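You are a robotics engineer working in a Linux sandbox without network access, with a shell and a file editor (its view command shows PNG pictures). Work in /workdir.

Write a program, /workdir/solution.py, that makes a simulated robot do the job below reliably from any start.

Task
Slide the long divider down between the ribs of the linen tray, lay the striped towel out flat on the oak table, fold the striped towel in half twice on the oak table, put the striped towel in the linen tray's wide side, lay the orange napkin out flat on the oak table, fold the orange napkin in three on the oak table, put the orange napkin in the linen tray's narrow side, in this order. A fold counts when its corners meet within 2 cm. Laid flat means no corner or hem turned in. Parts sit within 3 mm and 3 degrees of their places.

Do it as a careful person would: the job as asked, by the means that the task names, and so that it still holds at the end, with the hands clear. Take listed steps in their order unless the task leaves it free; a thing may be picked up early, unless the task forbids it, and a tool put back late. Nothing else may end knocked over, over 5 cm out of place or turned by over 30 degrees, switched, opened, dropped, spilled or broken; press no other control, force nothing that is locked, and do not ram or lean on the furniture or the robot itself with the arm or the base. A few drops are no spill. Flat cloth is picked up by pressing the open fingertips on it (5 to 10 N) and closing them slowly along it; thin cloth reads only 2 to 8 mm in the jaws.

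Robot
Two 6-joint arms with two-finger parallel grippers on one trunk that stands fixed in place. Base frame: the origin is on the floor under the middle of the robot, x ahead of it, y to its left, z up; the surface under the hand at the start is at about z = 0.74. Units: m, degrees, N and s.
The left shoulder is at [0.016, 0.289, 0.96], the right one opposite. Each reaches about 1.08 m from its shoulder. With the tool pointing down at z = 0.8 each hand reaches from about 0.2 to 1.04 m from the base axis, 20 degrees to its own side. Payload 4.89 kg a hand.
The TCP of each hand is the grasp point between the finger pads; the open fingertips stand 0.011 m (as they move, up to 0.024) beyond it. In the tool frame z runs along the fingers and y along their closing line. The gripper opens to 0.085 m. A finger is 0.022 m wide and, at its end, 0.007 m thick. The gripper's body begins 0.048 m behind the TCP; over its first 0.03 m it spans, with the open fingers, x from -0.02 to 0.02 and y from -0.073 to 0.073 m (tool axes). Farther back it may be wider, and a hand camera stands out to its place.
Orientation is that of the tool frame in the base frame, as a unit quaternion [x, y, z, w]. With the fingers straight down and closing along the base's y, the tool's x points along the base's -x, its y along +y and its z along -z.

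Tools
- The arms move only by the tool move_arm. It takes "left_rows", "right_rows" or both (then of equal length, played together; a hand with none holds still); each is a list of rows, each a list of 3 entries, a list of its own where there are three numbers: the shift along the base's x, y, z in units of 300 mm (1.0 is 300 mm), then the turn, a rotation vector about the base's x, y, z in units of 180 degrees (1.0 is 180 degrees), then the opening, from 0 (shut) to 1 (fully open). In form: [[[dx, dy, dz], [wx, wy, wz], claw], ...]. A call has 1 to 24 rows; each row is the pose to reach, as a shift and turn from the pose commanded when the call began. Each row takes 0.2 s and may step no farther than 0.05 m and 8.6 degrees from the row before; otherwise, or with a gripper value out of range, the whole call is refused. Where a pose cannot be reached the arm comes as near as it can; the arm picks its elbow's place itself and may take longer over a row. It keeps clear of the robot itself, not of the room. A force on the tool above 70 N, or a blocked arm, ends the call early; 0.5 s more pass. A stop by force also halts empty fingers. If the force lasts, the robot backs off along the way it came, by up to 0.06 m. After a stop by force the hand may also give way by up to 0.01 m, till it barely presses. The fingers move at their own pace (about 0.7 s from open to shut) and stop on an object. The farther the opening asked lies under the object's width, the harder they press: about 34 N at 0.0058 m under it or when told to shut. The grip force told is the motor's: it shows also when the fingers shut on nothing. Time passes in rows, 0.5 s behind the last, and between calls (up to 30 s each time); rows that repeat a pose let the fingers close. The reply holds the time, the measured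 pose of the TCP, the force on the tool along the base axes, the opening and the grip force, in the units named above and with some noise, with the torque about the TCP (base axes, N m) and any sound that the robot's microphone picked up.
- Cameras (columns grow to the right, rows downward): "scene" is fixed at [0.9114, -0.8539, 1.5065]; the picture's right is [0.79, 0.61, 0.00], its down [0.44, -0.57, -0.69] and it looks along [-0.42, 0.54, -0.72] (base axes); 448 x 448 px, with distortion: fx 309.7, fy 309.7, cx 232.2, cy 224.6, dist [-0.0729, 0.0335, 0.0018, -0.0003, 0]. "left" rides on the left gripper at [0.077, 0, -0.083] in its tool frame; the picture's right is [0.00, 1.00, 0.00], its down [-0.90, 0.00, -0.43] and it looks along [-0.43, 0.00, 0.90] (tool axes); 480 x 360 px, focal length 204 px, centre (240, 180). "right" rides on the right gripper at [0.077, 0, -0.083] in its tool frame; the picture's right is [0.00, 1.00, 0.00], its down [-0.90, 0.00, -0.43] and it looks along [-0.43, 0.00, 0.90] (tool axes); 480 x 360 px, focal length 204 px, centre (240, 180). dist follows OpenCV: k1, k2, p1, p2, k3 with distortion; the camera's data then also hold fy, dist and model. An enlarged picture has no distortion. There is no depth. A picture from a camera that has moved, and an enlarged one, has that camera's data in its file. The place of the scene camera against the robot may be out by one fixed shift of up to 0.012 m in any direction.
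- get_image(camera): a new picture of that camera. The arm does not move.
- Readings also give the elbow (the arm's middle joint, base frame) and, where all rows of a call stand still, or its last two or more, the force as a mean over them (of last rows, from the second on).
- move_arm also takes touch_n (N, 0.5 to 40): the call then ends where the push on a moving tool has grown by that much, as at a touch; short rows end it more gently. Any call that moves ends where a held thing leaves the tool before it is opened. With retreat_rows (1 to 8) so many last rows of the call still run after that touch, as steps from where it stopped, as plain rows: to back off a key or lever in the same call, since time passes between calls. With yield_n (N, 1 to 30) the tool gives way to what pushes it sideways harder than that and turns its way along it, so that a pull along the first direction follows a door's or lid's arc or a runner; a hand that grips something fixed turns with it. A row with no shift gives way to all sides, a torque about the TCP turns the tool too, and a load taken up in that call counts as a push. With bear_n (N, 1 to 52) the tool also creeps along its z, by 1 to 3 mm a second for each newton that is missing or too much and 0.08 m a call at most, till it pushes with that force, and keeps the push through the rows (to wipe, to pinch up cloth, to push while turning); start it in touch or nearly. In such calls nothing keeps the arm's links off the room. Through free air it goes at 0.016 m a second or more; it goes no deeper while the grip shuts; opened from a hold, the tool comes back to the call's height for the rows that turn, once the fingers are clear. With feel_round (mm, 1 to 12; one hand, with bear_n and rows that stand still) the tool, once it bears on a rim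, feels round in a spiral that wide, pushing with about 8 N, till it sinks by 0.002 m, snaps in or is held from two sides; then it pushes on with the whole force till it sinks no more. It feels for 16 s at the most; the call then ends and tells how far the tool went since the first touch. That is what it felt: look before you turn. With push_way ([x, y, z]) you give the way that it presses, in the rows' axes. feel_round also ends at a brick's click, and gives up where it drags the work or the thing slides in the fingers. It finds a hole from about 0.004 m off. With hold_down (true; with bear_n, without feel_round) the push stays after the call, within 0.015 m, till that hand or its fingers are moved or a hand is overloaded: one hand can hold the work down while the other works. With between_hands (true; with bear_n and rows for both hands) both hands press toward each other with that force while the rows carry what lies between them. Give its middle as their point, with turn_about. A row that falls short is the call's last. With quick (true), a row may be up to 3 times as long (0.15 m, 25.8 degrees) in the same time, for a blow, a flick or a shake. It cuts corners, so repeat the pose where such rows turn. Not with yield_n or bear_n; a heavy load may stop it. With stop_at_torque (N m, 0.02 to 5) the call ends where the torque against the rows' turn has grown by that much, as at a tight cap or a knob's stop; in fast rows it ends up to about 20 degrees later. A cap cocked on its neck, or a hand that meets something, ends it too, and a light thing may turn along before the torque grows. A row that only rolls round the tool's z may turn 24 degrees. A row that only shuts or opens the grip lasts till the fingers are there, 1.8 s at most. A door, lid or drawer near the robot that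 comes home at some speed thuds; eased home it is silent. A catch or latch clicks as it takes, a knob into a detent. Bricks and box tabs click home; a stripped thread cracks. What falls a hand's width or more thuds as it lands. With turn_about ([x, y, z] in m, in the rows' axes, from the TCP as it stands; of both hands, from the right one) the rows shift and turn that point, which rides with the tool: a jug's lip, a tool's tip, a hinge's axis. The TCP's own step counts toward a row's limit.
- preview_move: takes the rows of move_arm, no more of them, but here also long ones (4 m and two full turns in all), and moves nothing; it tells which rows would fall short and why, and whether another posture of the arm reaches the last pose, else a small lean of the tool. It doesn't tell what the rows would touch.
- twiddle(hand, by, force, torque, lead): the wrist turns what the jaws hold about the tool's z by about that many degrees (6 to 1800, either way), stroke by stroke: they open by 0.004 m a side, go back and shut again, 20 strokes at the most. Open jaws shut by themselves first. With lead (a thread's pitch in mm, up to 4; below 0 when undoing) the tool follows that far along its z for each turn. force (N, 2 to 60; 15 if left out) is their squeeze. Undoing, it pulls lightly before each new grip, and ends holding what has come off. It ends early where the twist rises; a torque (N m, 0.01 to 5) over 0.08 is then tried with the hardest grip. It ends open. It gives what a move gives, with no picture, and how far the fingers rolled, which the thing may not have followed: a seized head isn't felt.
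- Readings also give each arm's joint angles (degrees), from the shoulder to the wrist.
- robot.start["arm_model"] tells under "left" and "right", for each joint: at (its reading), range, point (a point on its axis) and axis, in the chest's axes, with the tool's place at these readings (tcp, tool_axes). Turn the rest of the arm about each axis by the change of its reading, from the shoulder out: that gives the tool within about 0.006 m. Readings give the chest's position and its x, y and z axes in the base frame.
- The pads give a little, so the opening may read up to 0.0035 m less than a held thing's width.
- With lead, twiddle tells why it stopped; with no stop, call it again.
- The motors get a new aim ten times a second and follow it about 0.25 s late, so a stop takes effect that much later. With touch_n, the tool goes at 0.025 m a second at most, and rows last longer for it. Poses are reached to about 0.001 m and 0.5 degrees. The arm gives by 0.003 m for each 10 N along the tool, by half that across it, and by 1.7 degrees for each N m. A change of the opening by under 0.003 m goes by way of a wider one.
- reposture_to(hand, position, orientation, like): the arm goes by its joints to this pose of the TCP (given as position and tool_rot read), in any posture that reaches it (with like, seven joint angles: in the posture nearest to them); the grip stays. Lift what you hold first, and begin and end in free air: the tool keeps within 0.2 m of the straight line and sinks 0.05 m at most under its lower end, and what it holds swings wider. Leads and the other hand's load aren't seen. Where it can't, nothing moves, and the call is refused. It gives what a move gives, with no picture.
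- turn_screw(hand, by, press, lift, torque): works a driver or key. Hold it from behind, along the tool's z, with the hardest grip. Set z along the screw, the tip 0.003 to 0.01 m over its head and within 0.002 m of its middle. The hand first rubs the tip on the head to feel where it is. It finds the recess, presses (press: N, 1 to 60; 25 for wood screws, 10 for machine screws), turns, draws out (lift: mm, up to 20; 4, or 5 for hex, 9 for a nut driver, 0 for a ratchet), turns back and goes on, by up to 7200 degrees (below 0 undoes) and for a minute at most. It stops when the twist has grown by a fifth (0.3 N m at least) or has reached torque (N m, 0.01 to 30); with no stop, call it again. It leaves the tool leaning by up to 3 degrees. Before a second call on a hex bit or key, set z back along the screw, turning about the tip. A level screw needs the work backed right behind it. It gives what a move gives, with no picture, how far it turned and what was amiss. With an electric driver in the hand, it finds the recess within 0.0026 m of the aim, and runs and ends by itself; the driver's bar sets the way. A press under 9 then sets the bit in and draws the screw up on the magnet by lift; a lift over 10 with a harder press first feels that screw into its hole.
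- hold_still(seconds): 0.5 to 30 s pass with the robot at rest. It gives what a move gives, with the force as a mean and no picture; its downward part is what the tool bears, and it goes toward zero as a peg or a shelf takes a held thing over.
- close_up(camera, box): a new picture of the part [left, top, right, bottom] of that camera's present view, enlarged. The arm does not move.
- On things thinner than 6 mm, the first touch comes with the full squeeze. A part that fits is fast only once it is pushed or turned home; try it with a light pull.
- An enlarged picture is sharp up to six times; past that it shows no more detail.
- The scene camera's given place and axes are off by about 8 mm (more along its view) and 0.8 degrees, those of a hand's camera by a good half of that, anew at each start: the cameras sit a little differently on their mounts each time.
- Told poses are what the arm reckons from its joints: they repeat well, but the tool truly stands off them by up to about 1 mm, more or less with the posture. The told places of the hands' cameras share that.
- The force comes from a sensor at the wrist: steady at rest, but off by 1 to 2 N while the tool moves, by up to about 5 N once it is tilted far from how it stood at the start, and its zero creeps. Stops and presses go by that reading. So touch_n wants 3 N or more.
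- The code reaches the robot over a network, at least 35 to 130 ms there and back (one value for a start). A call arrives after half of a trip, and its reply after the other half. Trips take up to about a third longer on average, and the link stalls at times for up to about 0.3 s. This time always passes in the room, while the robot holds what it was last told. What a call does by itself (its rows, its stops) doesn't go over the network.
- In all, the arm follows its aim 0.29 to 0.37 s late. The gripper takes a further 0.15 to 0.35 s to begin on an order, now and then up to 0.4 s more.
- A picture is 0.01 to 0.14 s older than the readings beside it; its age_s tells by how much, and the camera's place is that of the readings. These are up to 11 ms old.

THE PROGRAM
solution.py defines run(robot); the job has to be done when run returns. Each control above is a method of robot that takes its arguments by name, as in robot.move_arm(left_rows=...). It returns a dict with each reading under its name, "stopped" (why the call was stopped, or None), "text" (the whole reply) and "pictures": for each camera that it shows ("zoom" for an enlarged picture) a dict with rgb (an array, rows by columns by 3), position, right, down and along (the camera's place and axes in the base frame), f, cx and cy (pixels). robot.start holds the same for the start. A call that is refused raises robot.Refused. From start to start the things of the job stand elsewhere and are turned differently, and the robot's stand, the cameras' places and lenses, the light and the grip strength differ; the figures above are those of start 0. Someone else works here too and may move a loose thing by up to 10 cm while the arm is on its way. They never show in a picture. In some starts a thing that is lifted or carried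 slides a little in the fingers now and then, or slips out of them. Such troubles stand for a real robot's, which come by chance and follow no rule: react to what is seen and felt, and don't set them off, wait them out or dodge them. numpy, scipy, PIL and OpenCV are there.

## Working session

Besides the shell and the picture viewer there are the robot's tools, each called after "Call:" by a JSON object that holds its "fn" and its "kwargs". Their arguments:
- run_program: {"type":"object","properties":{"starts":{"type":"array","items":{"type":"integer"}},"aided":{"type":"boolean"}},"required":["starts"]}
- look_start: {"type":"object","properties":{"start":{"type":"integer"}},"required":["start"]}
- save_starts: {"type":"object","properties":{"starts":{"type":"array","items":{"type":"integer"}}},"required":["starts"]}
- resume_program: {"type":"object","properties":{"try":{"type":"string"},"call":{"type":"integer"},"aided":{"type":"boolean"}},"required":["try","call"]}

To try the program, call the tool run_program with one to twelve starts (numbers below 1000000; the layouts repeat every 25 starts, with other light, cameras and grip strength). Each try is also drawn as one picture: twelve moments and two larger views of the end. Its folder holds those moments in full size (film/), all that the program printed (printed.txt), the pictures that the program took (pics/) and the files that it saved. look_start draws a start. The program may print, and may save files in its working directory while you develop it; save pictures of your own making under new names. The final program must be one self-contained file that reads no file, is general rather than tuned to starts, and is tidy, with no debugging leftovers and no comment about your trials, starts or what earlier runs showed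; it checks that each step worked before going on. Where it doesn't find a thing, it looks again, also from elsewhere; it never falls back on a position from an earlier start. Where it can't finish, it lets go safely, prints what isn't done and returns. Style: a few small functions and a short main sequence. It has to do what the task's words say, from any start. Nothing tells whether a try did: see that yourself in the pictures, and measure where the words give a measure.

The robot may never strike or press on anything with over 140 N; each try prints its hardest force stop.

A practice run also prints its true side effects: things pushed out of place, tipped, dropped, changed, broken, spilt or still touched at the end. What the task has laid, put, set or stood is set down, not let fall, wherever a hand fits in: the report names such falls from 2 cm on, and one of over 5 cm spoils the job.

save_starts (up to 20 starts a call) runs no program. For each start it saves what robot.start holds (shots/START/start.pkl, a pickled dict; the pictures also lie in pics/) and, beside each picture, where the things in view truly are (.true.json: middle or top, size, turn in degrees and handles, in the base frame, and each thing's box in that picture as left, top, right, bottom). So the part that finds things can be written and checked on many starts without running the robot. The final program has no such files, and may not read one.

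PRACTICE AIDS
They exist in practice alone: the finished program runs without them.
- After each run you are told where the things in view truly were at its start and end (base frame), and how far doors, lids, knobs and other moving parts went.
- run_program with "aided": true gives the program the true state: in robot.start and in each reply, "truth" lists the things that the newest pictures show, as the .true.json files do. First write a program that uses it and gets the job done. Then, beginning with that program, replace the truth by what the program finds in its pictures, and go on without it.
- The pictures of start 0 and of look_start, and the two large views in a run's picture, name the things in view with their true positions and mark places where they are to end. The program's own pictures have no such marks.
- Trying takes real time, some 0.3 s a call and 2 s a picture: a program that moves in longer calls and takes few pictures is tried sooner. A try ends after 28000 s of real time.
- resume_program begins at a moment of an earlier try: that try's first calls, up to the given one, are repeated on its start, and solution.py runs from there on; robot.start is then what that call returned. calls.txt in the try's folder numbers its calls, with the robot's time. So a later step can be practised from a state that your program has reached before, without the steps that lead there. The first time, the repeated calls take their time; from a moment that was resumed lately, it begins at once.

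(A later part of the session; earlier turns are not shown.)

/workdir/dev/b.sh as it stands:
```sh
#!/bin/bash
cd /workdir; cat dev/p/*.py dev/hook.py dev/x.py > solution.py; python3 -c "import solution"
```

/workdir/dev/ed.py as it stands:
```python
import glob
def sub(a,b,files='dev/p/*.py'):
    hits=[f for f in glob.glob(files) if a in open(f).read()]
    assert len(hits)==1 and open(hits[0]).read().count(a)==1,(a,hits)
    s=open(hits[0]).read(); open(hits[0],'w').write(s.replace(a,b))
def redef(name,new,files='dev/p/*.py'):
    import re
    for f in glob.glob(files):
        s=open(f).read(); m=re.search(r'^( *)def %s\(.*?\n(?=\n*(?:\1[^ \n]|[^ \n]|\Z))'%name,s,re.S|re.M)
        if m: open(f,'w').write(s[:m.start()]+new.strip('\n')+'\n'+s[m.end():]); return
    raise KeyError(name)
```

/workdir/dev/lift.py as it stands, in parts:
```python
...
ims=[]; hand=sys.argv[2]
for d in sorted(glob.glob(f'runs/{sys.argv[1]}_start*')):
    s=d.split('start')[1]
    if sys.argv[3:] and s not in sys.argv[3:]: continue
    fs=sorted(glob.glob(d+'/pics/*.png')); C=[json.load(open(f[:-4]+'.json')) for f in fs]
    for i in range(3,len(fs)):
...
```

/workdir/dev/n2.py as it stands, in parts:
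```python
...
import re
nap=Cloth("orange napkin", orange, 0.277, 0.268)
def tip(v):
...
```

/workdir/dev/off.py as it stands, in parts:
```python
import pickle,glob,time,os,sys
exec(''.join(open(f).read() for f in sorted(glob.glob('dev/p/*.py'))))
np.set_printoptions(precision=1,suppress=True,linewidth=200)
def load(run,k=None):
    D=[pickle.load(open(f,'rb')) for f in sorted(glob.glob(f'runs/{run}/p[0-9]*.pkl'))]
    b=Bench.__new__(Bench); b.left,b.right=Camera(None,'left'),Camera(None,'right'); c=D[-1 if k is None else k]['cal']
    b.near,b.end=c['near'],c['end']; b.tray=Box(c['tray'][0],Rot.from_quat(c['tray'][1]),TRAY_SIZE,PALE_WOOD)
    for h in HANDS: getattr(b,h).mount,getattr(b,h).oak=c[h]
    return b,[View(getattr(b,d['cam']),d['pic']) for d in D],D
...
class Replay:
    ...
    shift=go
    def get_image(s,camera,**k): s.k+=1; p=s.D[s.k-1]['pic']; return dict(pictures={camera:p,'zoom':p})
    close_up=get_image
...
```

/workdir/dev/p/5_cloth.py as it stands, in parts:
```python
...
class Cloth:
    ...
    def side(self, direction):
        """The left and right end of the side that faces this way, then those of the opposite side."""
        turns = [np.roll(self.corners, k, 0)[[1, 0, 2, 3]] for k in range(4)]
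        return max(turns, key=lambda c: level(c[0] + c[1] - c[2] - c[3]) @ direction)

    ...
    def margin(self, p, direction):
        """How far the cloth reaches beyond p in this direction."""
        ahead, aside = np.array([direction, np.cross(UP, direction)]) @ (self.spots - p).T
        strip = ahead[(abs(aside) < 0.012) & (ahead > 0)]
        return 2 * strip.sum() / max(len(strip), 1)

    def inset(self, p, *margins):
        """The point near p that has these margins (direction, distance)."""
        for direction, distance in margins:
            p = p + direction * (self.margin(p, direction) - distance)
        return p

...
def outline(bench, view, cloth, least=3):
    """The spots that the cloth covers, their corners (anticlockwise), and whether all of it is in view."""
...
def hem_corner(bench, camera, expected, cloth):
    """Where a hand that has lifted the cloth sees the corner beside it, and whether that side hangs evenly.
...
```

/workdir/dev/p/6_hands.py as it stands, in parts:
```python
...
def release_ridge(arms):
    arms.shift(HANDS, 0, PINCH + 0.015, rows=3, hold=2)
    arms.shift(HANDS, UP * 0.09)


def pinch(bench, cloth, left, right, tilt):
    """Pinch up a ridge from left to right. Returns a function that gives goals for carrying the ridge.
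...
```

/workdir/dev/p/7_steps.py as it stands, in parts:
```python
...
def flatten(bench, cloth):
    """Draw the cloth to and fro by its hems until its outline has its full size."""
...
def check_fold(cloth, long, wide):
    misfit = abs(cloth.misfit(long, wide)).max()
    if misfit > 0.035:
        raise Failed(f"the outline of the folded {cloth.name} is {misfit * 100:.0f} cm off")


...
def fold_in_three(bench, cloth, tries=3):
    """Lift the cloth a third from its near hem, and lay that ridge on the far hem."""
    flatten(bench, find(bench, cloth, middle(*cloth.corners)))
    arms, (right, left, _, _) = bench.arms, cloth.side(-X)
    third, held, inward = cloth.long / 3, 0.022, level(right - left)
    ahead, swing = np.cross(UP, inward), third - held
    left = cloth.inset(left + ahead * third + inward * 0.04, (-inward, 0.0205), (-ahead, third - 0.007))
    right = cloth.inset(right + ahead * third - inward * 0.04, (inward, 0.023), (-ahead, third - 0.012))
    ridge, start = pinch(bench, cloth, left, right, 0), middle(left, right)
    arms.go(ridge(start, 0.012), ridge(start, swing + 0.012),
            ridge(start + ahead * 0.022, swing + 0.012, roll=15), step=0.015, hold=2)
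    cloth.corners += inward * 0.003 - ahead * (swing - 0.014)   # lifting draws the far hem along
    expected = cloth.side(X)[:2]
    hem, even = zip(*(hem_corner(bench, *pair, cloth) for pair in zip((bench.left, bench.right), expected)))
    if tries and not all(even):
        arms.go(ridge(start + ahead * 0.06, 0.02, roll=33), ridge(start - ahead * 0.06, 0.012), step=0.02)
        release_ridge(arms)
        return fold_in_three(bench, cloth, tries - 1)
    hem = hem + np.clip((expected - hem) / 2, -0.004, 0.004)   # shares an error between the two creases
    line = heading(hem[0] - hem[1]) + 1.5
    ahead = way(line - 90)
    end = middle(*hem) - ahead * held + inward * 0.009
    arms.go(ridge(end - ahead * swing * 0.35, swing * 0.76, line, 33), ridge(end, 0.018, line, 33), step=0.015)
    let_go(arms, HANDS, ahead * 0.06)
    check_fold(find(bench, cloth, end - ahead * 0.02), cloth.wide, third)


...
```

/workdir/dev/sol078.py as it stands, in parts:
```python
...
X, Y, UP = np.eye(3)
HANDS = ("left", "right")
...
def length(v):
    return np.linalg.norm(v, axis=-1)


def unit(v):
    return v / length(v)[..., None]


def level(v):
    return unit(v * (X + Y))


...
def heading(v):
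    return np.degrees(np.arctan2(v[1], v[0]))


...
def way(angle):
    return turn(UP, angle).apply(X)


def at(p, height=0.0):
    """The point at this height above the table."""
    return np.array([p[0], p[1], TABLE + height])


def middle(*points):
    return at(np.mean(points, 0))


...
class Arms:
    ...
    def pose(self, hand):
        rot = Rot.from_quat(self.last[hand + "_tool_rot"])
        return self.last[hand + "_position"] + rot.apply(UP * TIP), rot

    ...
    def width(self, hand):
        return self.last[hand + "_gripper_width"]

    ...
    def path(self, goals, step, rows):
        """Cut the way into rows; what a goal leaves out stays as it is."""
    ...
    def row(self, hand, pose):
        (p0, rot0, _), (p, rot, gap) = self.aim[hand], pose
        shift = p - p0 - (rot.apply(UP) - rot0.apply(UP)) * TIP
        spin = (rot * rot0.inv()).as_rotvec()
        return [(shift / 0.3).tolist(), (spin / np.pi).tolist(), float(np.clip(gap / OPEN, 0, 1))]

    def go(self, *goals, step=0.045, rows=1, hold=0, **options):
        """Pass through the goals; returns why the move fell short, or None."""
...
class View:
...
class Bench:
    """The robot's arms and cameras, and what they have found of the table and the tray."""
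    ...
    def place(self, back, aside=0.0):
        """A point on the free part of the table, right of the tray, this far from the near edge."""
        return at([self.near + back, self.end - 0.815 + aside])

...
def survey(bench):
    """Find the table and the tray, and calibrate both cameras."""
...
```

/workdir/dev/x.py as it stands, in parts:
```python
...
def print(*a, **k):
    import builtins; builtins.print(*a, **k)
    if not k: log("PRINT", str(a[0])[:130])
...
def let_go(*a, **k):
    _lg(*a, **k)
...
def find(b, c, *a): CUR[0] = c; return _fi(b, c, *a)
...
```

View /tmp/a.png

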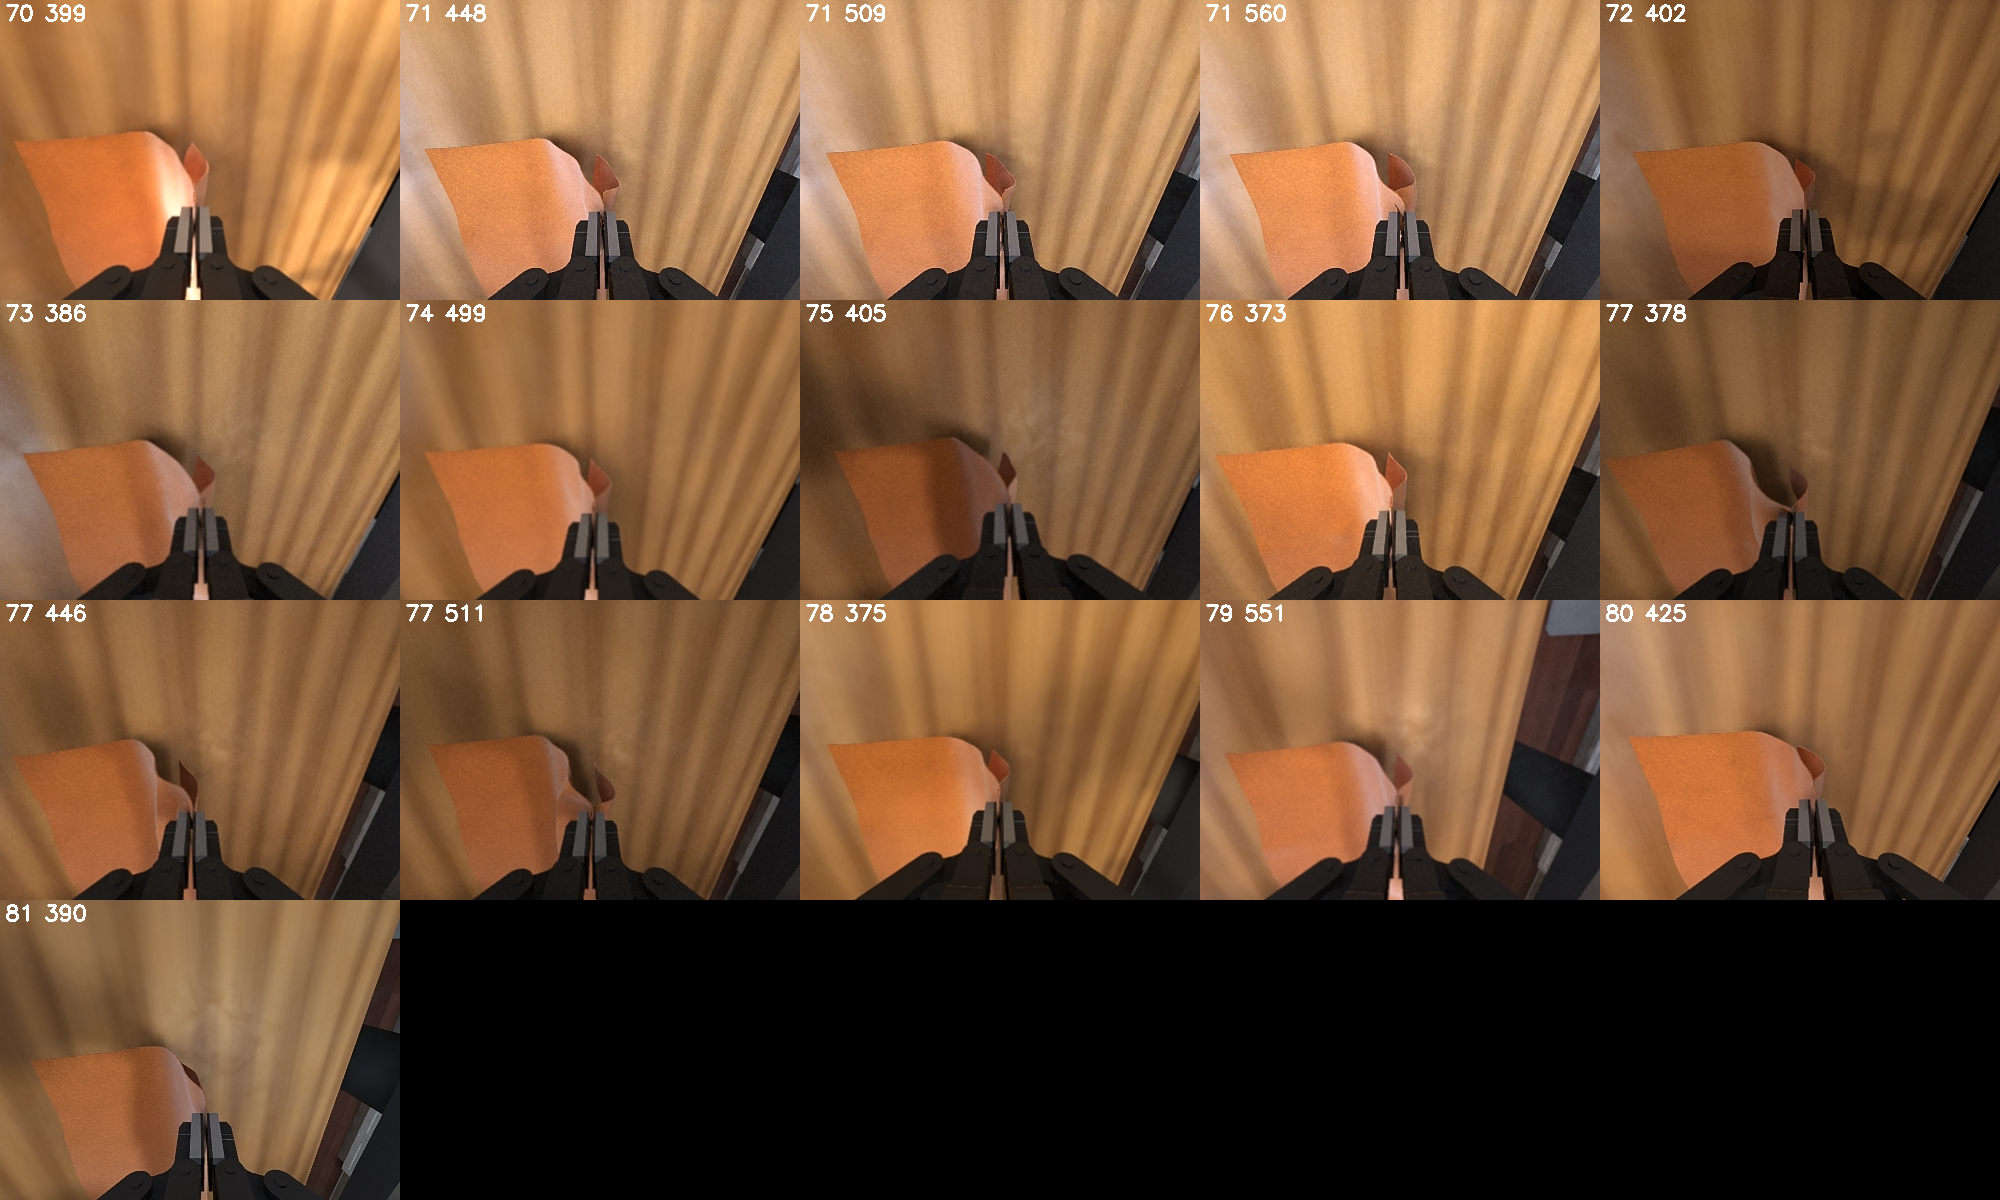

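```bash
cd /workdir; cat dev/off.py; cat > dev/rep.py <<'E'
# replay the survey of an unaided try from its pictures
import glob,json,sys,os,pickle
exec("\n".join(open(f).read() for f in sorted(glob.glob('dev/p/*.py'))))
def pic(f):
    c=json.load(open(f[:-4]+'.json')); c['rgb']=cv2.imread(f)[...,::-1]; return c
class Fake:
    Refused=KeyError
    def __init__(s,fs):
        s.fs=[f for f in fs if '/000_' not in f]; s.i=0
        s.start={'text':'','stopped':None,**{h+k:v for h in HANDS for k,v in (('_position',[.5,0,1]),('_tool_rot',[0,1,0,0]),('_gripper_width',.08))}}
    def move_arm(s,**k): return s.start
    def get_image(s,camera): s.i+=1; assert camera in s.fs[s.i-1],s.fs[s.i-1]; return {'pictures':{camera:pic(s.fs[s.i-1])}}
    def close_up(s,camera,box): return s.get_image('zoom')
def replay(d):
    fs=sorted(glob.glob(d+'/pics/*.png')); b=Bench(Fake(fs)); cache='/tmp/rep_'+d.split('/')[-1]+'.pkl'
    if not os.path.exists(cache):
        survey(b); pickle.dump((b.near,b.end,b.tray,[(c.mount,c.offset,c.oak) for c in (b.left,b.right)]),open(cache,'wb'))
    b.near,b.end,b.tray,cs=pickle.load(open(cache,'rb'))
    for c,x in zip((b.left,b.right),cs): c.mount,c.offset,c.oak=x
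    fs=[f for f in fs if 'left' in f or 'right' in f]
    return b,fs,[View(b.left if 'left' in f else b.right,pic(f)) for f in fs]
def lifts(V): return [i for i in range(3,len(V)) if all(V[j].place[2]<0.99 for j in range(i-3,i+1)) and V[i].camera.hand=='right']
def tip(v):
    a=v.axes; return v.place-0.077*unit(-0.9*a[1]-0.43*a[2])+0.107*unit(-0.43*a[1]+0.9*a[2])
I=lambda a:' '.join('%4d'%round(1000*x) for x in np.ravel(a))
nap=Cloth("orange napkin", orange, 0.275, 0.268)
E
cat > dev/n9.py <<'E'
exec(open('dev/rep.py').read())
from multiprocessing import Pool
def one(d):
    b,fs,V=replay(d); out=[]
    for i in lifts(V):
        nap.spots,nap.corners,_=outline(b,V[i-4],nap,8); r,l,_,_=nap.side(-X); inward=level(r-l); ahead=np.cross(UP,inward); row=[]
        a_,b_,c_,d_=nap.side(X); sides=[length(a_-c_),length(b_-d_),length(a_-b_),length(c_-d_)]; far=nap.spots
        for v,s in ((V[i-3],-1),(V[i-2],1)):
            t=at(tip(v)); nap.spots=far; row+=[nap.margin(t,-ahead),nap.margin(t,inward*s)]
            nap.spots=outline(b,v,nap)[0]; row+=[nap.margin(t,-ahead),nap.margin(t,inward*s)]
        out.append(f"{d[5:]} L {I(row[:4])}  R {I(row[4:])} sides {I(sides)} span {I(length(tip(V[i-3])-tip(V[i-2])))} off {I(b.right.offset[:2])} near {I(b.near)} shear {I([(a_-c_)@inward,(b_-d_)@inward])}")
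    return '\n'.join(out)
print('\n'.join(Pool(6).map(one,sorted(glob.glob(f'runs/{sys.argv[1]}_start*')))))
E
time python3 dev/n9.py 078; python3 dev/n2.py 077 076; nproc
```

```text
import pickle,glob,time,os,sys
exec(''.join(open(f).read() for f in sorted(glob.glob('dev/p/*.py'))))
np.set_printoptions(precision=1,suppress=True,linewidth=200)
def load(run,k=None):
    D=[pickle.load(open(f,'rb')) for f in sorted(glob.glob(f'runs/{run}/p[0-9]*.pkl'))]
    b=Bench.__new__(Bench); b.left,b.right=Camera(None,'left'),Camera(None,'right'); c=D[-1 if k is None else k]['cal']
    b.near,b.end=c['near'],c['end']; b.tray=Box(c['tray'][0],Rot.from_quat(c['tray'][1]),TRAY_SIZE,PALE_WOOD)
    for h in HANDS: getattr(b,h).mount,getattr(b,h).oak=c[h]
    return b,[View(getattr(b,d['cam']),d['pic']) for d in D],D
def draw(v,box=None,span=0.003,g=1):
    a=np.ascontiguousarray((255*(v.rgb/255)**g).astype(np.uint8)[...,::-1])
    if box is None: return a
    for c,al in box.outline(v.frame()[0]):
        p=v.pixels(box.point(c+np.outer(np.linspace(-.5,.5,40),al*box.size)))
        for q in p: cv2.circle(a,tuple(np.clip(q*16,-1e5,1e5).astype(int)),8,(255,255,0),-1,cv2.LINE_AA,4)
    for m in edge_marks(v,box,span)[0]:
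        cv2.circle(a,tuple(((v.centre+v.focal*m[2,:2]/m[2,2])*16).astype(int)),16,(0,0,255),-1,cv2.LINE_AA,4)
    return a
def sheet(ims,cols,sc=1):
    ims=list(ims)
    while len(ims)%cols: ims.append(ims[0]*0)
    cv2.imwrite('/tmp/a.png',cv2.resize(np.vstack([np.hstack(ims[i:i+cols]) for i in range(0,len(ims),cols)]),None,fx=sc,fy=sc,interpolation=cv2.INTER_AREA))
if os.path.exists('/tmp/a.png'): os.remove('/tmp/a.png')
class Replay:
    def __init__(s,run,k=0): s.D=[pickle.load(open(f,'rb')) for f in sorted(glob.glob(f'runs/{run}/p[0-9]*.pkl'))]; s.k=k; s.robot=s; s.T={x['name']:x for d in s.D[:3] for x in d['truth'] or []}
    def go(s,*a,**k): pass
    shift=go
    def get_image(s,camera,**k): s.k+=1; p=s.D[s.k-1]['pic']; return dict(pictures={camera:p,'zoom':p})
    close_up=get_image
def replay(run):
    b=Bench.__new__(Bench); b.arms=Replay(run); b.left,b.right=Camera(b.arms,'left'),Camera(b.arms,'right'); return b
078_start70 L   85   19   86   21  R   77   24   78   26 sides  270  280  274  268 span  225 off    1   -1 near  192 shear   -2    4
078_start71 L   85   21   84   24  R   79   22   80   24 sides  270  277  274  266 span  226 off   -2   -2 near  241 shear    6   14
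078_start71 L   84   22   84   23  R   78   21   79   22 sides  274  280  274  266 span  225 off   -2   -2 near  241 shear    4   12
078_start71 L   83   21   83   23  R   80   23   77   22 sides  272  276  276  268 span  226 off   -2   -2 near  241 shear    2   10
078_start72 L   85   19   83   19  R   79   23   80   25 sides  274  276  272  266 span  228 off    2    1 near  192 shear   12   18
078_start73 L   82   18   80   20  R   79   22   78   23 sides  274  276  272  266 span  228 off    1   -1 near  191 shear    2    8
078_start74 L   84   22   83   22  R   80   20   81   21 sides  274  278  272  266 span  230 off   -1    2 near  190 shear    8   14
078_start75 L   85   21   85   23  R   79   24   79   25 sides  270  277  272  260 span  224 off    1   -1 near  194 shear    1   13
078_start76 L   82   20   81   21  R   79   22   80   24 sides  272  280  270  262 span  228 off   -1    2 near  240 shear    0    7
078_start77 L   82   21   81   21  R   79   22   79   23 sides  272  278  274  264 span  229 off   -2    1 near  239 shear    4   14
078_start77 L   82   21   80   21  R   78   22   78   22 sides  276  280  272  266 span  229 off   -2    1 near  239 shear    6   12
078_start77 L   81   20   79   19  R   80   21   80   20 sides  272  278  278  268 span  229 off   -2    1 near  239 shear    4   14
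078_start78 L   85   18   85   20  R   78   22   78   22 sides  274  280  272  268 span  230 off    1    1 near  243 shear    8   12
078_start79 L   84   21   86   23  R   81   24   80   26 sides  270  283  274  262 span  224 off    0   -1 near  342 shear   -2    9
078_start80 L   84   19   85   19  R   80   22   80   24 sides  280  276  270  270 span  230 off   -1    1 near  192 shear   20   20
078_start81 L   83   22   82   24  R   79   24   79   26 sides  272  282  274  266 span  224 off   -1   -2 near  292 shear    0    8
077_29 L   91   24   22 R   83   18   24 len  271  278 shear    4   12 [1.9,2.4] hem    4   -2   -1   -2 flap   19   18
077_33 L   86   19   20 R   80   19   24 len  270  278 shear    8   15 [1.9,1.9] hem    2    1    1    1 flap   19   18
077_54 L   87   23   22 R   81   16   24 len  271  280 shear   13   22 [1.9,2.4] hem   -2    5   -4    4 flap   19   17
077_61 L   89   22   22 R   82   20   23 len  270  278 shear    9   13 [2.4,1.9] hem    1    1    0    1 flap   23   20
077_63 L   88   17   20 R   79   23   26 len  271  277 shear   10    9 [2.1,2.1] hem    0    3   -1    0 flap   19   21
077_64 L   87   27   24 R   81   15   22 len  270  278 shear   12   22 [2.6,1.9] hem    2    1   -5    0 flap   18   19
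077_65 L   89   21   20 R   81   22   25 len  272  279 shear    8    9 [2.4,2.4] hem   -2    2   -5    0 flap   19   17
077_67 L   87   17   18 R   79   18   25 len  269  278 shear    4   16 [2.0,2.4] hem    1    0   -4    1 flap   19   18
077_69 L   87   17   21 R   79   23   25 len  270  278 shear    1   10 [1.9,2.3] hem    0    1   -7    0 flap   21   19
076_50 L   88   19   20 R   86   21   28 len  272  279 shear    2   12 [2.0,2.0] hem    2    3    3    1 flap   22   19
076_52 L   94   22   22 R   85   21   27 len  270  278 shear   11   20 [2.0,2.4] hem    8    6    0    4 flap   27   18
076_52 L   91   22   20 R   85   21   24 len  268  276 shear    4   11 [2.4,2.0] hem    7   -1    0   -2 flap   15   21
076_54 L   94   21   20 R   84   20   26 len  271  279 shear   12   18 [2.4,2.4] hem    8    1   -3    1 flap   17   18
076_55 L   93   17   19 R   82   20   23 len  273  278 shear    5    6 [1.9,2.6] hem    5    1   -4   -1 flap   14   19
076_57 L   90   16   17 R   84   24   30 len  269  278 shear    8   16 [2.5,1.9] hem    3   -1    1   -2 flap   18   21
076_57 L   93   19   19 R   85   22   24 len  270  278 shear    1    8 [1.9,2.5] hem    5    1   -1   -1 flap   18   16
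076_59 L   91   22   21 R   86   22   27 len  270  278 shear    5    9 [2.4,2.1] hem   -1    5    2    2 flap   22   19
076_61 L   96   16   17 R   86   22   26 len  271  278 shear   15   14 [1.6,1.9] hem  -37   15   -1   20 flap    1   21
076_61 L   96   20   19 R   83   11   28 len  267  261 shear    3   28 [1.9,2.4] hem   -9    4   -2    3 flap    3   12
076_61 L   96   16   15 R   80   16   32 len  269  259 shear   10   30 [1.9,1.9] hem  -15    7   -9    2 flap    3   14
076_61 L   94   25   25 R   89   19   24 len  272  279 shear  -65  -54 [1.6,2.4] hem    3  -12   -1  -13 flap   82   25
076_62 L   91   23   23 R   87   21   26 len  272  279 shear    7   12 [2.1,2.3] hem    3  -19  -38  -20 flap   20   17
076_62 L   89   22   21 R   86   22   26 len  272  279 shear    9    9 [2.1,2.1] hem    1  -16  -39  -18 flap   21   20
076_62 L   94   22   22 R   87   19   23 len  272  278 shear    9   10 [2.1,2.3] hem    0    4    0   -1 flap   18   18
076_63 L   92   17   21 R   86   24   28 len  270  278 shear    3   10 [2.1,2.7] hem    7   -2   -1   -3 flap   17   32
076_64 L   93   23   22 R   86   18   26 len  271  278 shear   12   22 [1.6,1.9] hem   18  -26  -39  -23 flap   42   18
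076_64 L   89   27   23 R   86   16   21 len  269  281 shear   -2    3 [1.6,1.9] hem   -7    5   -6    5 flap   76   18
076_64 L   87   27   21 R   88   14   17 len  270  280 shear   -8   -4 [1.9,1.9] hem    3    0   -5   -2 flap   19   21
076_65 L   92   21   21 R   89   22   26 len  272  278 shear    6   11 [2.0,2.4] hem    5  -16  -33  -16 flap   18   19
076_65 L   93   20   17 R   85   21   25 len  273  279 shear    9   14 [2.0,2.4] hem   -3    4   -5    4 flap   19   19
076_66 L   88   20   22 R   86   20   23 len  272  279 shear   -7    4 [2.4,2.4] hem    1    1   -1    0 flap   18   20
2
real	0m17.080s
user	0m28.749s
sys	0m2.620s
```

```bash
cd /workdir; python3 - <<'E'
exec(open('dev/rep.py').read())
ims=[]
for s in (70,73,74,79,71,77):
    b,fs,V=replay(f'runs/078_start{s}')
    for i in lifts(V):
        col=[]
        for f in fs[i-1:i+1]:
            a=np.float32(cv2.imread(f)[130:360,170:310]); a=np.uint8(255*np.clip(a/np.percentile(a,99.5),0,1)**.75); a=cv2.resize(a,None,fx=2.8,fy=2.8,interpolation=cv2.INTER_CUBIC)[:380]; cv2.putText(a,f'{s} {f[-14:-4]}',(5,20),0,.7,(255,255,255),2); col.append(a)
        ims.append(np.vstack(col))
cv2.imwrite('/tmp/a.png',np.vstack([np.hstack(ims[:5]),np.hstack(ims[5:])]))
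E
sed -n 335,345p runs/078_start77/calls.txt | cut -c1-200
```

```text
335 552.7 s move_arm
336 556.0 s move_arm
337 557.0 s move_arm
338 559.5 s move_arm
339 562.2 s move_arm
340 562.3 s get_image
341 565.7 s move_arm
342 569.6 s move_arm
343 571.5 s move_arm
344 572.5 s move_arm
345 573.4 s move_arm
```

View /tmp/a.png

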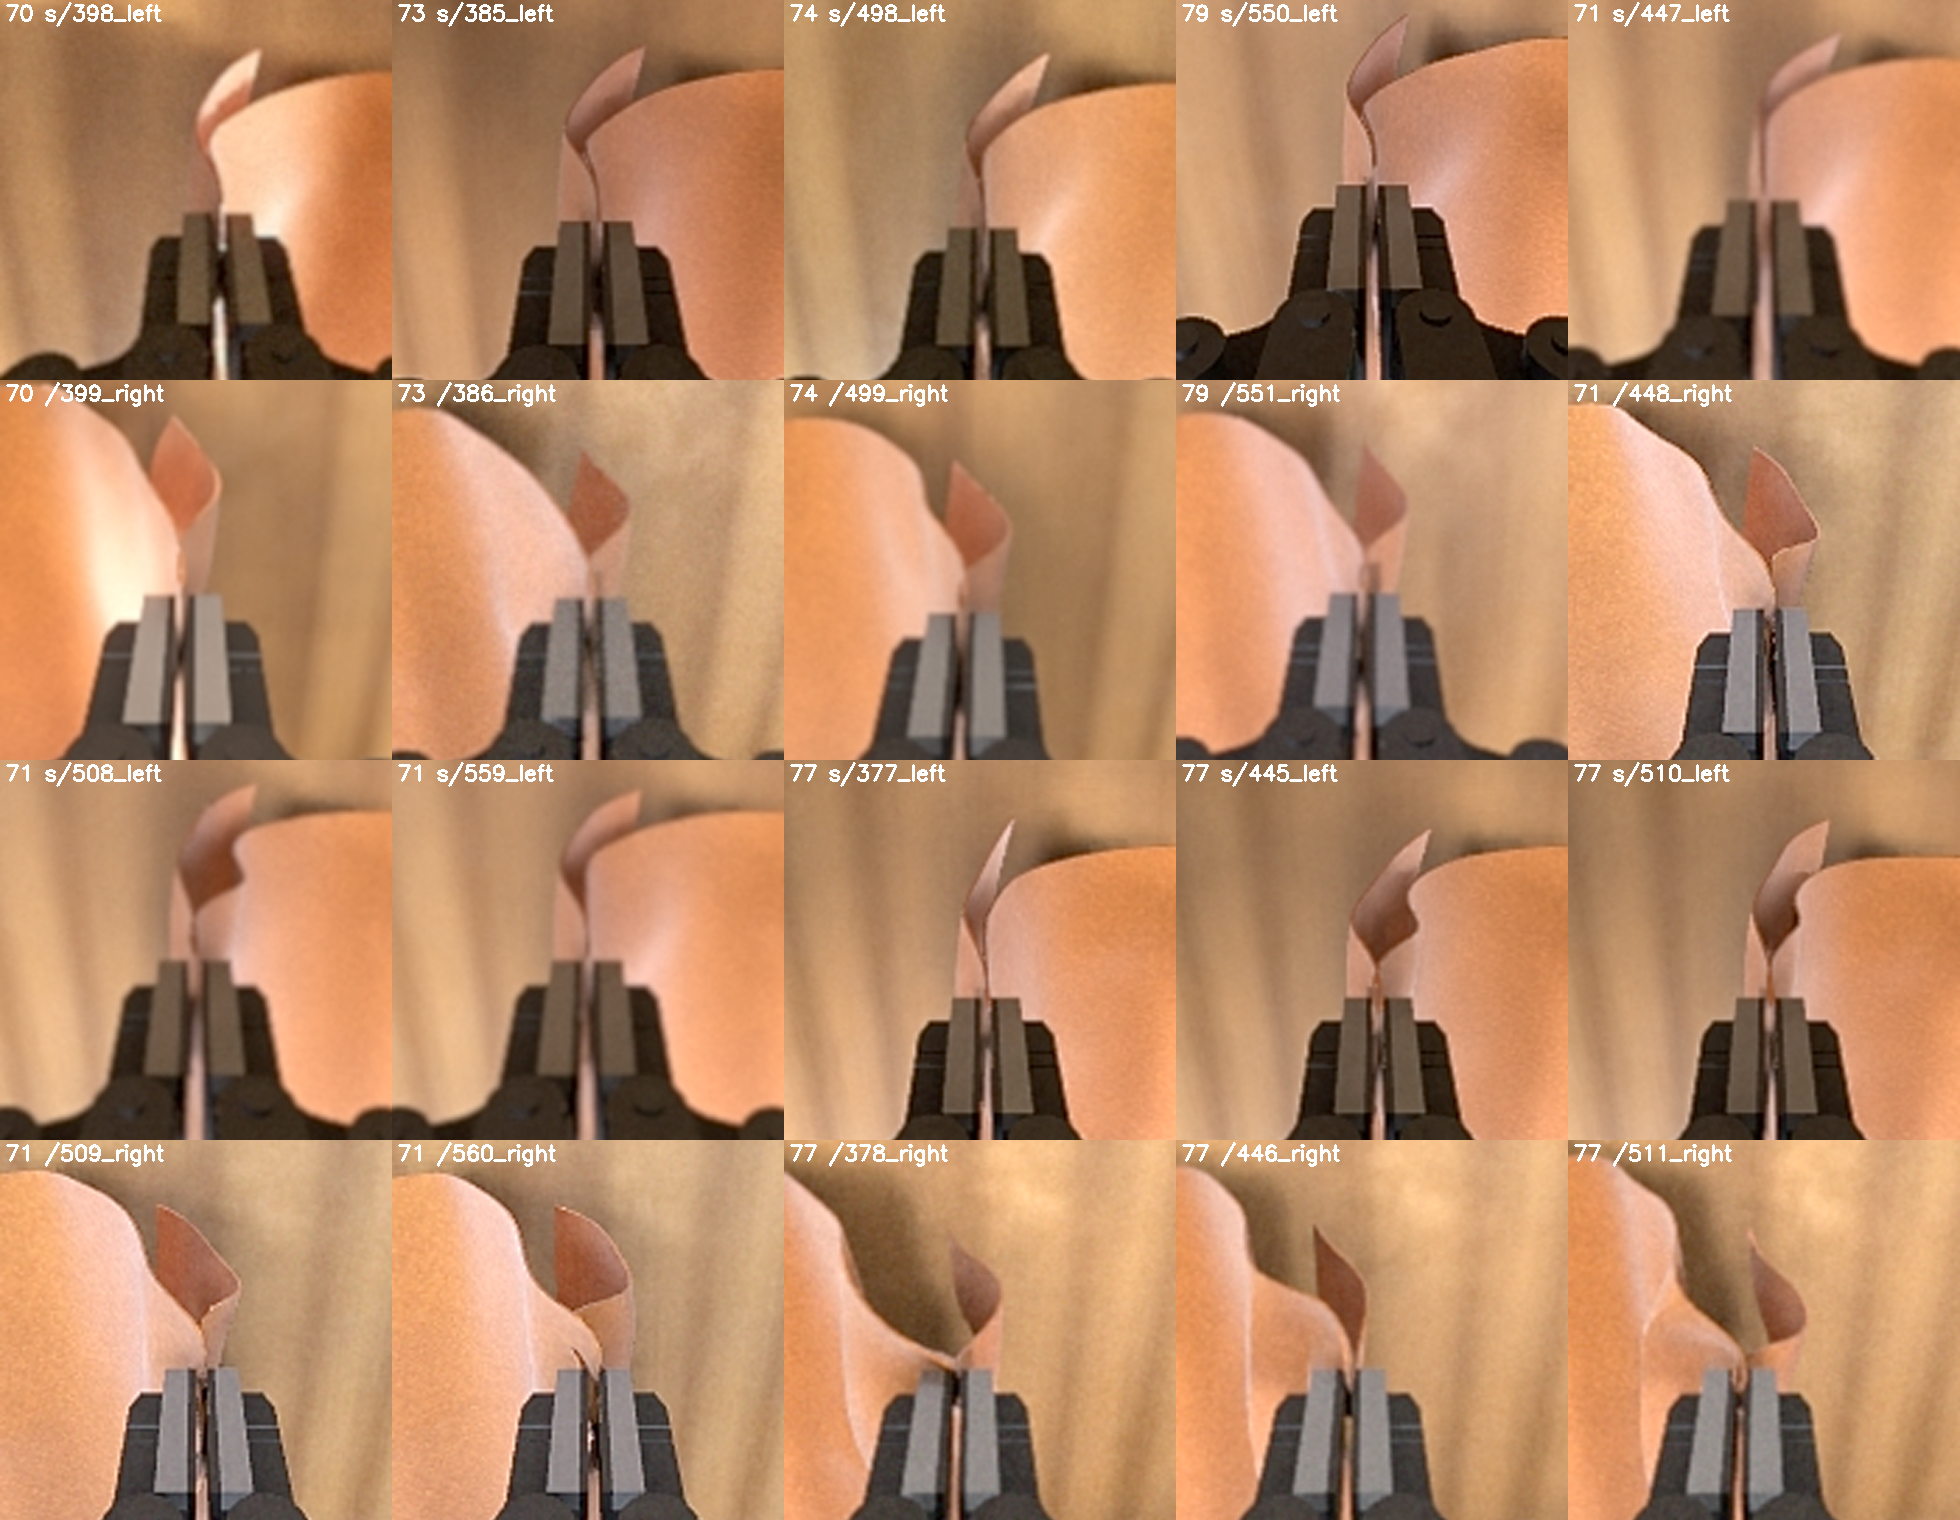

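```bash
cd /workdir; tail -22 runs/075_start29*/solution.py | cut -c1-220; grep -vE 'fit|see ' runs/075_start29*/log.txt | tail -14 | cut -c1-150; grep -vE 'fit|see ' runs/074_start29*/log.txt | tail -14 | cut -c1-150; grep -n -A32 "ONLY = lambda: 'o'" runs/067_start26/solution.py | cut -c1-220; python3 dev/n2.py 068 069 072 | cut -c1-200
```

```text
    b = Bench(robot); b.near, b.end = 0.3430553089491173, 0.669307809901157
    b.tray = Box(np.array([0.748301186422762, 0.23875255570272536, 0.7625]), Rot.from_quat([0.0, 0.0, -0.006968918390724139, 0.9999757167933947]), TRAY_SIZE, PALE_WOOD)
    b.left.mount, b.left.oak = np.array([0.0023513519771654083, -0.00041149000653861305, -0.006412027576778771, 0.0030022174648138317, 0.003650484721142381, -0.0046329779905440825]), np.array([4.929414564031159, 4.561925
    b.right.mount, b.right.oak = np.array([-0.0037283688930504215, 0.001184960168743676, -0.005518854491780534, 0.005771071143334112, -0.006610752009508655, -0.012413611376585428]), np.array([4.613120466215998, 4.1800890
    for h in HANDS: b.arms.aim[h] = (*b.arms.pose(h), 0.0 if b.arms.width(h) < 0.01 else b.arms.width(h))
    return b

def _run(robot):
    b = resumed(robot); arms = b.arms; nap = Cloth("orange napkin", orange, 0.277, 0.268); CUR[0] = nap
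    P = {h: arms.pose(h) for h in HANDS}; centre = middle(P["left"][0], P["right"][0]); line = heading(P["left"][0] - P["right"][0]); ahead = way(line - 90)
    def ridge(to, height, new_line=line, roll=0, slack=0, tilt=0):
        spin = turn(UP, new_line - line)
        return {h: (at(to + spin.apply(p - centre - level(p - centre) * slack), height), turn(way(new_line), roll - 15) * spin * rot * turn(Y, tilt)) for h, (p, rot) in P.items()}
    def see(tag):
        for c in (b.left, b.right): c.look()
        log(tag, mm(own(nap) - centre))
    start = centre - ahead * 0.022
    arms.go(ridge(start + ahead * 0.06, 0.02, roll=33), ridge(start - ahead * 0.06, 0.012), step=0.02)
    arms.shift(HANDS, 0, PINCH + 0.015, rows=3, hold=2)
    arms.shift(HANDS, UP * 0.09); see("back")
    find(b, nap, centre)
    attempt(b, fold_in_three, nap)
 199 drift right [0.5,-0.0,-0.9]
 232 drift right [-0.8,0.1,0.6]
 258 pinch [2.7,1.9]
 261 hem [12,-27] [3,-1] flap[23,18] PRINT uneven
 261 hem [0,0] [34,22] flap[23,18] PRINT uneven
 340 drift right [-1.9,0.4,1.3]
 352 pinch [1.9,1.9]
 355 hem [6,-21] [2,-1] flap[18,17] PRINT uneven
 355 hem [0,0] [40,19] flap[18,17] PRINT uneven
 387 drift right [-1.0,-0.1,-0.6]
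 446 pinch [1.9,1.9]
 449 hem [1,2] [1,2] flap[22,19] 
 449 hem [-1,4] [1,-1] flap[22,19] 
 463 DONE fold_in_three H[89,87]lat[0,1]in[2,5,1,5]
 146 [505,-29,823] [497,-249,822] 87.84025316792254 [[0.4, -0.3, 0.8], [0.1, 1.5, 0.4]]
 146 0 [[-1,142,85],[-24,-115,21],[77,-163,1],[116,109,1]]
 148 slack [[-9,147,61],[-12,-122,16],[77,-163,1],[116,109,1]]
 150 back [[-62,149,48],[-57,-121,15],[46,-162,1],[86,111,1]]
 154 high [[48,145,161],[52,-126,133],[64,-165,77],[62,103,41]]
 158 again [[-13,147,55],[-13,-123,16],[63,-167,1],[110,105,1]]
1170:ONLY = lambda: 'o'
1171-_at = attempt
1172-def attempt(b, step, *things):
1173-    if ONLY and things and (things[0].name[0] if step.__name__ != "push_back" else "s") != ONLY(): return
1174-    if step.__name__ in ("insert_divider", "stow"): return
1175-    return _at(b, step, *things)
1176-CUR = [None]
1177-_fi = find
1178-def find(b, c, *a): CUR[0] = c; return _fi(b, c, *a)
1179-DROP = []
1180-_pu = pick_up_divider
1181-def pick_up_divider(b):
1182-    d = _pu(b)
1183-    if DROP and DROP.pop():
1184-        rng = np.random.default_rng(int(b.tray.centre[0] * 1e5)); t = rng.uniform(0.15, 1); seat = at(b.tray.point(Y * SLOT), 0.085)
1185-        d = carry(b.arms, d, (at(d.centre, 0.09), d.rot))
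1186-        carry(b.arms, d, (d.centre + (seat - d.centre) * t, turn(UP, heading(d.rot.apply(X)) * (1 - t)) * turn(X, rng.choice([-12, 12])))); b.arms.shift(["left"], 0, 0.02, hold=3); log("PRINT drop at %.2f" % t); rai
1187-    return d
1188-
1189-def fold_in_three(bench, cloth):
1190-    arms = bench.arms; rng = np.random.default_rng(int(bench.end * 1e6))
1191-    global PRESS
1192-    for n in range(4):
1193-        G = 0.046; tag, PRESS, rows, pitch = (('B', 4.5, 8, 4), ('C', 8, 1, 4), ('D', 4.5, 1, 4), ('E', 8, 3, 0))[(n + int(bench.end * 1e6)) % 4]
1194-        right, left, _, _ = find(bench, cloth, middle(*cloth.corners)).side(-X); o = own(cloth)
1195-        inward = level(right - left); ahead = np.cross(UP, inward); third = cloth.long / 3
1196-        left, right = left + ahead * (third + -0.005) + inward * 0.022, right + ahead * (third + -0.005) - inward * 0.017
1197-        line = heading(left - right)
1198-        grips = {**reach("left", left, tool(line - 180, pitch)), **reach("right", right, tool(line, pitch))}
1199-        pressing = press(arms, grips, G); PRESS = 8; bench.left.look(); pre = mm(length(own(cloth) - o).max()); t = CLOCK[0]
1200-        arms.go(pressing(grips, 0.0), rows=rows, hold=1); t = CLOCK[0] - t
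1201-        F = [arms.push(h) for h in HANDS]
1202-        arms.shift(HANDS, UP * 0.007, hold=1); bench.left.look(); bench.right.look(); q = own(cloth)
068_25 L   93   13   19 R   79   30   33 len  270  239 shear   61   62 [1.9,0.9] hem   14   34   54   28 flap   16    1
068_30 L   90   18   21 R   79   23   28 len  268  276 shear    4   14 [1.9,1.9] hem   12   -2   -4   -2 flap   23   17
068_33 L   90   20   20 R   83   22   31 len  256  275 shear   17   22 [1.9,1.9] hem   19   -1    2   -1 flap   15   12
068_36 L   91   24   23 R   82   20   26 len  270  279 shear    4   14 [1.7,1.7] hem    7   -2   -3   -3 flap   15   11
068_4  L   92   23   25 R   84   20   27 len  263  270 shear   25   38 [2.0,2.0] hem   15    6   11    7 flap   17   11
068_41 L   89   19   19 R   81   22   23 len  269  276 shear   13   14 [2.0,2.0] hem    8    0    1    0 flap   15    8
068_42 L   91   19   20 R   79   23   28 len  270  278 shear    6   15 [1.9,1.9] hem    7   -2   -4   -2 flap   14   11
068_43 L   87   24   22 R   81   17   22 len  269  276 shear   59   62 [1.5,1.9] hem    7   10    1   10 flap   13   10
068_47 L   88   15   19 R   82   21   26 len  271  272 shear   14   15 [2.1,2.1] hem    4    8    6    5 flap   16   11
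068_48 L   88   24   24 R   82   19   23 len  268  278 shear   11   16 [1.9,1.9] hem    7    2    1    3 flap   17   13
068_49 L   89   21   22 R   83   20   24 len  268  268 shear   41   48 [1.9,1.9] hem    7   12   12   12 flap   15   15
069_25 L   92   20   21 R   83   23   31 len  270  280 shear   14   24 [1.9,1.9] hem    3    3   -4    2 flap   20   17
069_30 L   87   17   18 R   78   26   31 len  273  276 shear   13   18 [1.9,1.9] hem   -2    3   -2    3 flap   19   16
069_33 L   89   17   20 R   82   23   32 len  270  278 shear    4    6 [1.9,1.9] hem    7   -2    0   -7 flap   18   22
069_36 L   88   22   23 R   81   20   26 len  270  279 shear    9   18 [2.3,2.0] hem    1    3   -2    3 flap   21   19
069_39 L   88   22   21 R   82   20   26 len  271  279 shear   12   21 [2.3,2.1] hem    2    4   -1    3 flap   19   19
069_41 L   87   20   22 R   81   23   26 len  270  279 shear    4    9 [2.3,2.0] hem    2    2   -4    1 flap   20   17
069_42 L   88   20   22 R   84   20   26 len  271  279 shear    2    8 [2.5,2.5] hem    2    1   -2    0 flap   19   17
069_43 L   87   22   20 R   80   20   26 len  271  278 shear    8   15 [1.9,1.9] hem    0    3   -5    0 flap   20   19
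069_47 L   83   21   23 R   78   22   28 len  268  279 shear   -2   11 [2.1,2.3] hem    1   -1   -9   -2 flap   20   17
069_48 L   85   24   23 R   80   22   24 len  271  277 shear   -3    8 [1.9,1.9] hem   -1    2   -4    1 flap   20   20
069_49 L   88   21   21 R   84   20   28 len  271  277 shear    4   10 [2.4,1.9] hem    0    5    2    0 flap   23   19
072_26 L   91   20   20 R   85   20   24 len  271  265 shear    5    8 [2.0,2.4] hem    4    4   11    2 flap   19   17
072_28 L   87   17   18 R   78   22   30 len  271  279 shear   10   15 [1.9,1.9] hem    0    2   -6    1 flap   21   16
072_29 L   95   22   22 R   86   23   30 len  271  279 shear    7   13 [1.6,1.9] hem   10  -17  -35  -19 flap   85   21
072_31 L   86   22   22 R   81   18   24 len  269  279 shear   15   20 [2.6,1.9] hem    2    1   -5    1 flap   21   18
072_33 L   93   18   20 R   82   22   27 len  271  276 shear    6   14 [1.5,1.9] hem    9    4   -2    3 flap   15   18
072_34 L   93   22   21 R   82   17   22 len  269  279 shear   18   22 [2.4,2.0] hem    7    2   -5    2 flap   25   16
072_37 L   89   24   21 R   83   18   22 len  270  281 shear   17   21 [2.0,2.0] hem    5   -3  -10   -3 flap   22   19
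072_38 L   89   21   21 R   83   20   24 len  270  280 shear   10   12 [2.1,2.1] hem    3    0   -7   -1 flap   20   15
072_42 L   91   19   21 R   80   22   27 len  271  280 shear    6   12 [2.5,1.9] hem    3    1   -5    0 flap   17   17
072_43 L   90   22   21 R   83   18   24 len  271  280 shear   12   18 [1.9,2.2] hem    1    0   -1   -1 flap   19   16
072_46 L   92   20   20 R   85   18   19 len  271  273 shear   16   14 [2.0,2.3] hem    2    2    2    0 flap   20   12
072_52 L   91   23   23 R   82   21   25 len  270  279 shear    9   14 [2.0,2.4] hem    5    0   -1   -1 flap   17   16
```

```bash
cd /workdir; python3 - <<'E'
exec(open('dev/ed.py').read())
sub("heading(hem[0] - hem[1]) + 1.5","heading(hem[0] - hem[1]) + 2.5")
sub("ahead * held + inward","ahead * (held - 0.003) + inward")
E
cp dev/x0.py dev/x.py; cat >> dev/x.py <<'E'
ONLY = lambda: "o"
_at2 = attempt
def attempt(b, step, *things):
    if step.__name__ != "insert_divider": return _at2(b, step, *things)
PLAN = [(23, 80), (18, 80), (27, 75), (27, 80)]
def fold_in_three(bench, cloth):
  while PLAN:
    flatten(bench, find(bench, cloth, middle(*cloth.corners)))
    S, U = PLAN[0]
    arms, (right, left, _, _) = bench.arms, cloth.side(-X)
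    third, held, inward = cloth.long / 3, 0.022, level(right - left)
    ahead, swing = np.cross(UP, inward), third - held
    left = cloth.inset(left + ahead * third + inward * 0.04, (-inward, 0.0205), (-ahead, third - 0.007))
    right = cloth.inset(right + ahead * third - inward * 0.04, (inward, S / 1000), (-ahead, U / 1000))
    ridge, start = pinch(bench, cloth, left, right, 0), middle(left, right); PLAN.pop(0)
    arms.go(ridge(start, 0.012), ridge(start, swing + 0.012), ridge(start + ahead * 0.022, swing + 0.012, roll=15), step=0.015, hold=2)
    cloth.corners += inward * 0.003 - ahead * (swing - 0.014)
    expected = cloth.side(X)[:2]
    hem, even = zip(*(hem_corner(bench, *pair, cloth) for pair in zip((bench.left, bench.right), expected)))
    if PLAN:
        arms.go(ridge(start + ahead * 0.06, 0.02, roll=33), ridge(start - ahead * 0.06, 0.012), step=0.02)
        release_ridge(arms); continue
    hem = hem + np.clip((expected - hem) / 2, -0.004, 0.004)
    line = heading(hem[0] - hem[1]) + 2.5
    ahead = way(line - 90)
    end = middle(*hem) - ahead * (held - 0.003) + inward * 0.009
    arms.go(ridge(end - ahead * swing * 0.35, swing * 0.76, line, 33), ridge(end, 0.018, line, 33), step=0.015)
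    let_go(arms, HANDS, ahead * 0.06)
    check_fold(find(bench, cloth, end - ahead * 0.02), cloth.wide, third)
E
bash dev/b.sh; python3 - <<'E'
exec(open('/workdir/dev/rep.py').read())
b,fs,V=replay('runs/078_start71')
for i in range(2,len(V)):
    if V[i].place[2]<0.99 and V[i-1].place[2]<0.99 and V[i-2].place[2]>1.05 and i>len(V)*.5:
        _,known,_=outline(b,V[i-2],nap,8)
        if known is None: continue
        print(fs[i][-13:],[I([cv2.pointPolygonTest(np.float32(known[:,:2]),tuple(p[:2]),True) for p in outline(b,v,nap)[1]]) for v in V[i-1:i+1]])
E
```

```text
Traceback (most recent call last):
  File "<stdin>", line 7, in <module>
TypeError: 'NoneType' object is not iterable
```

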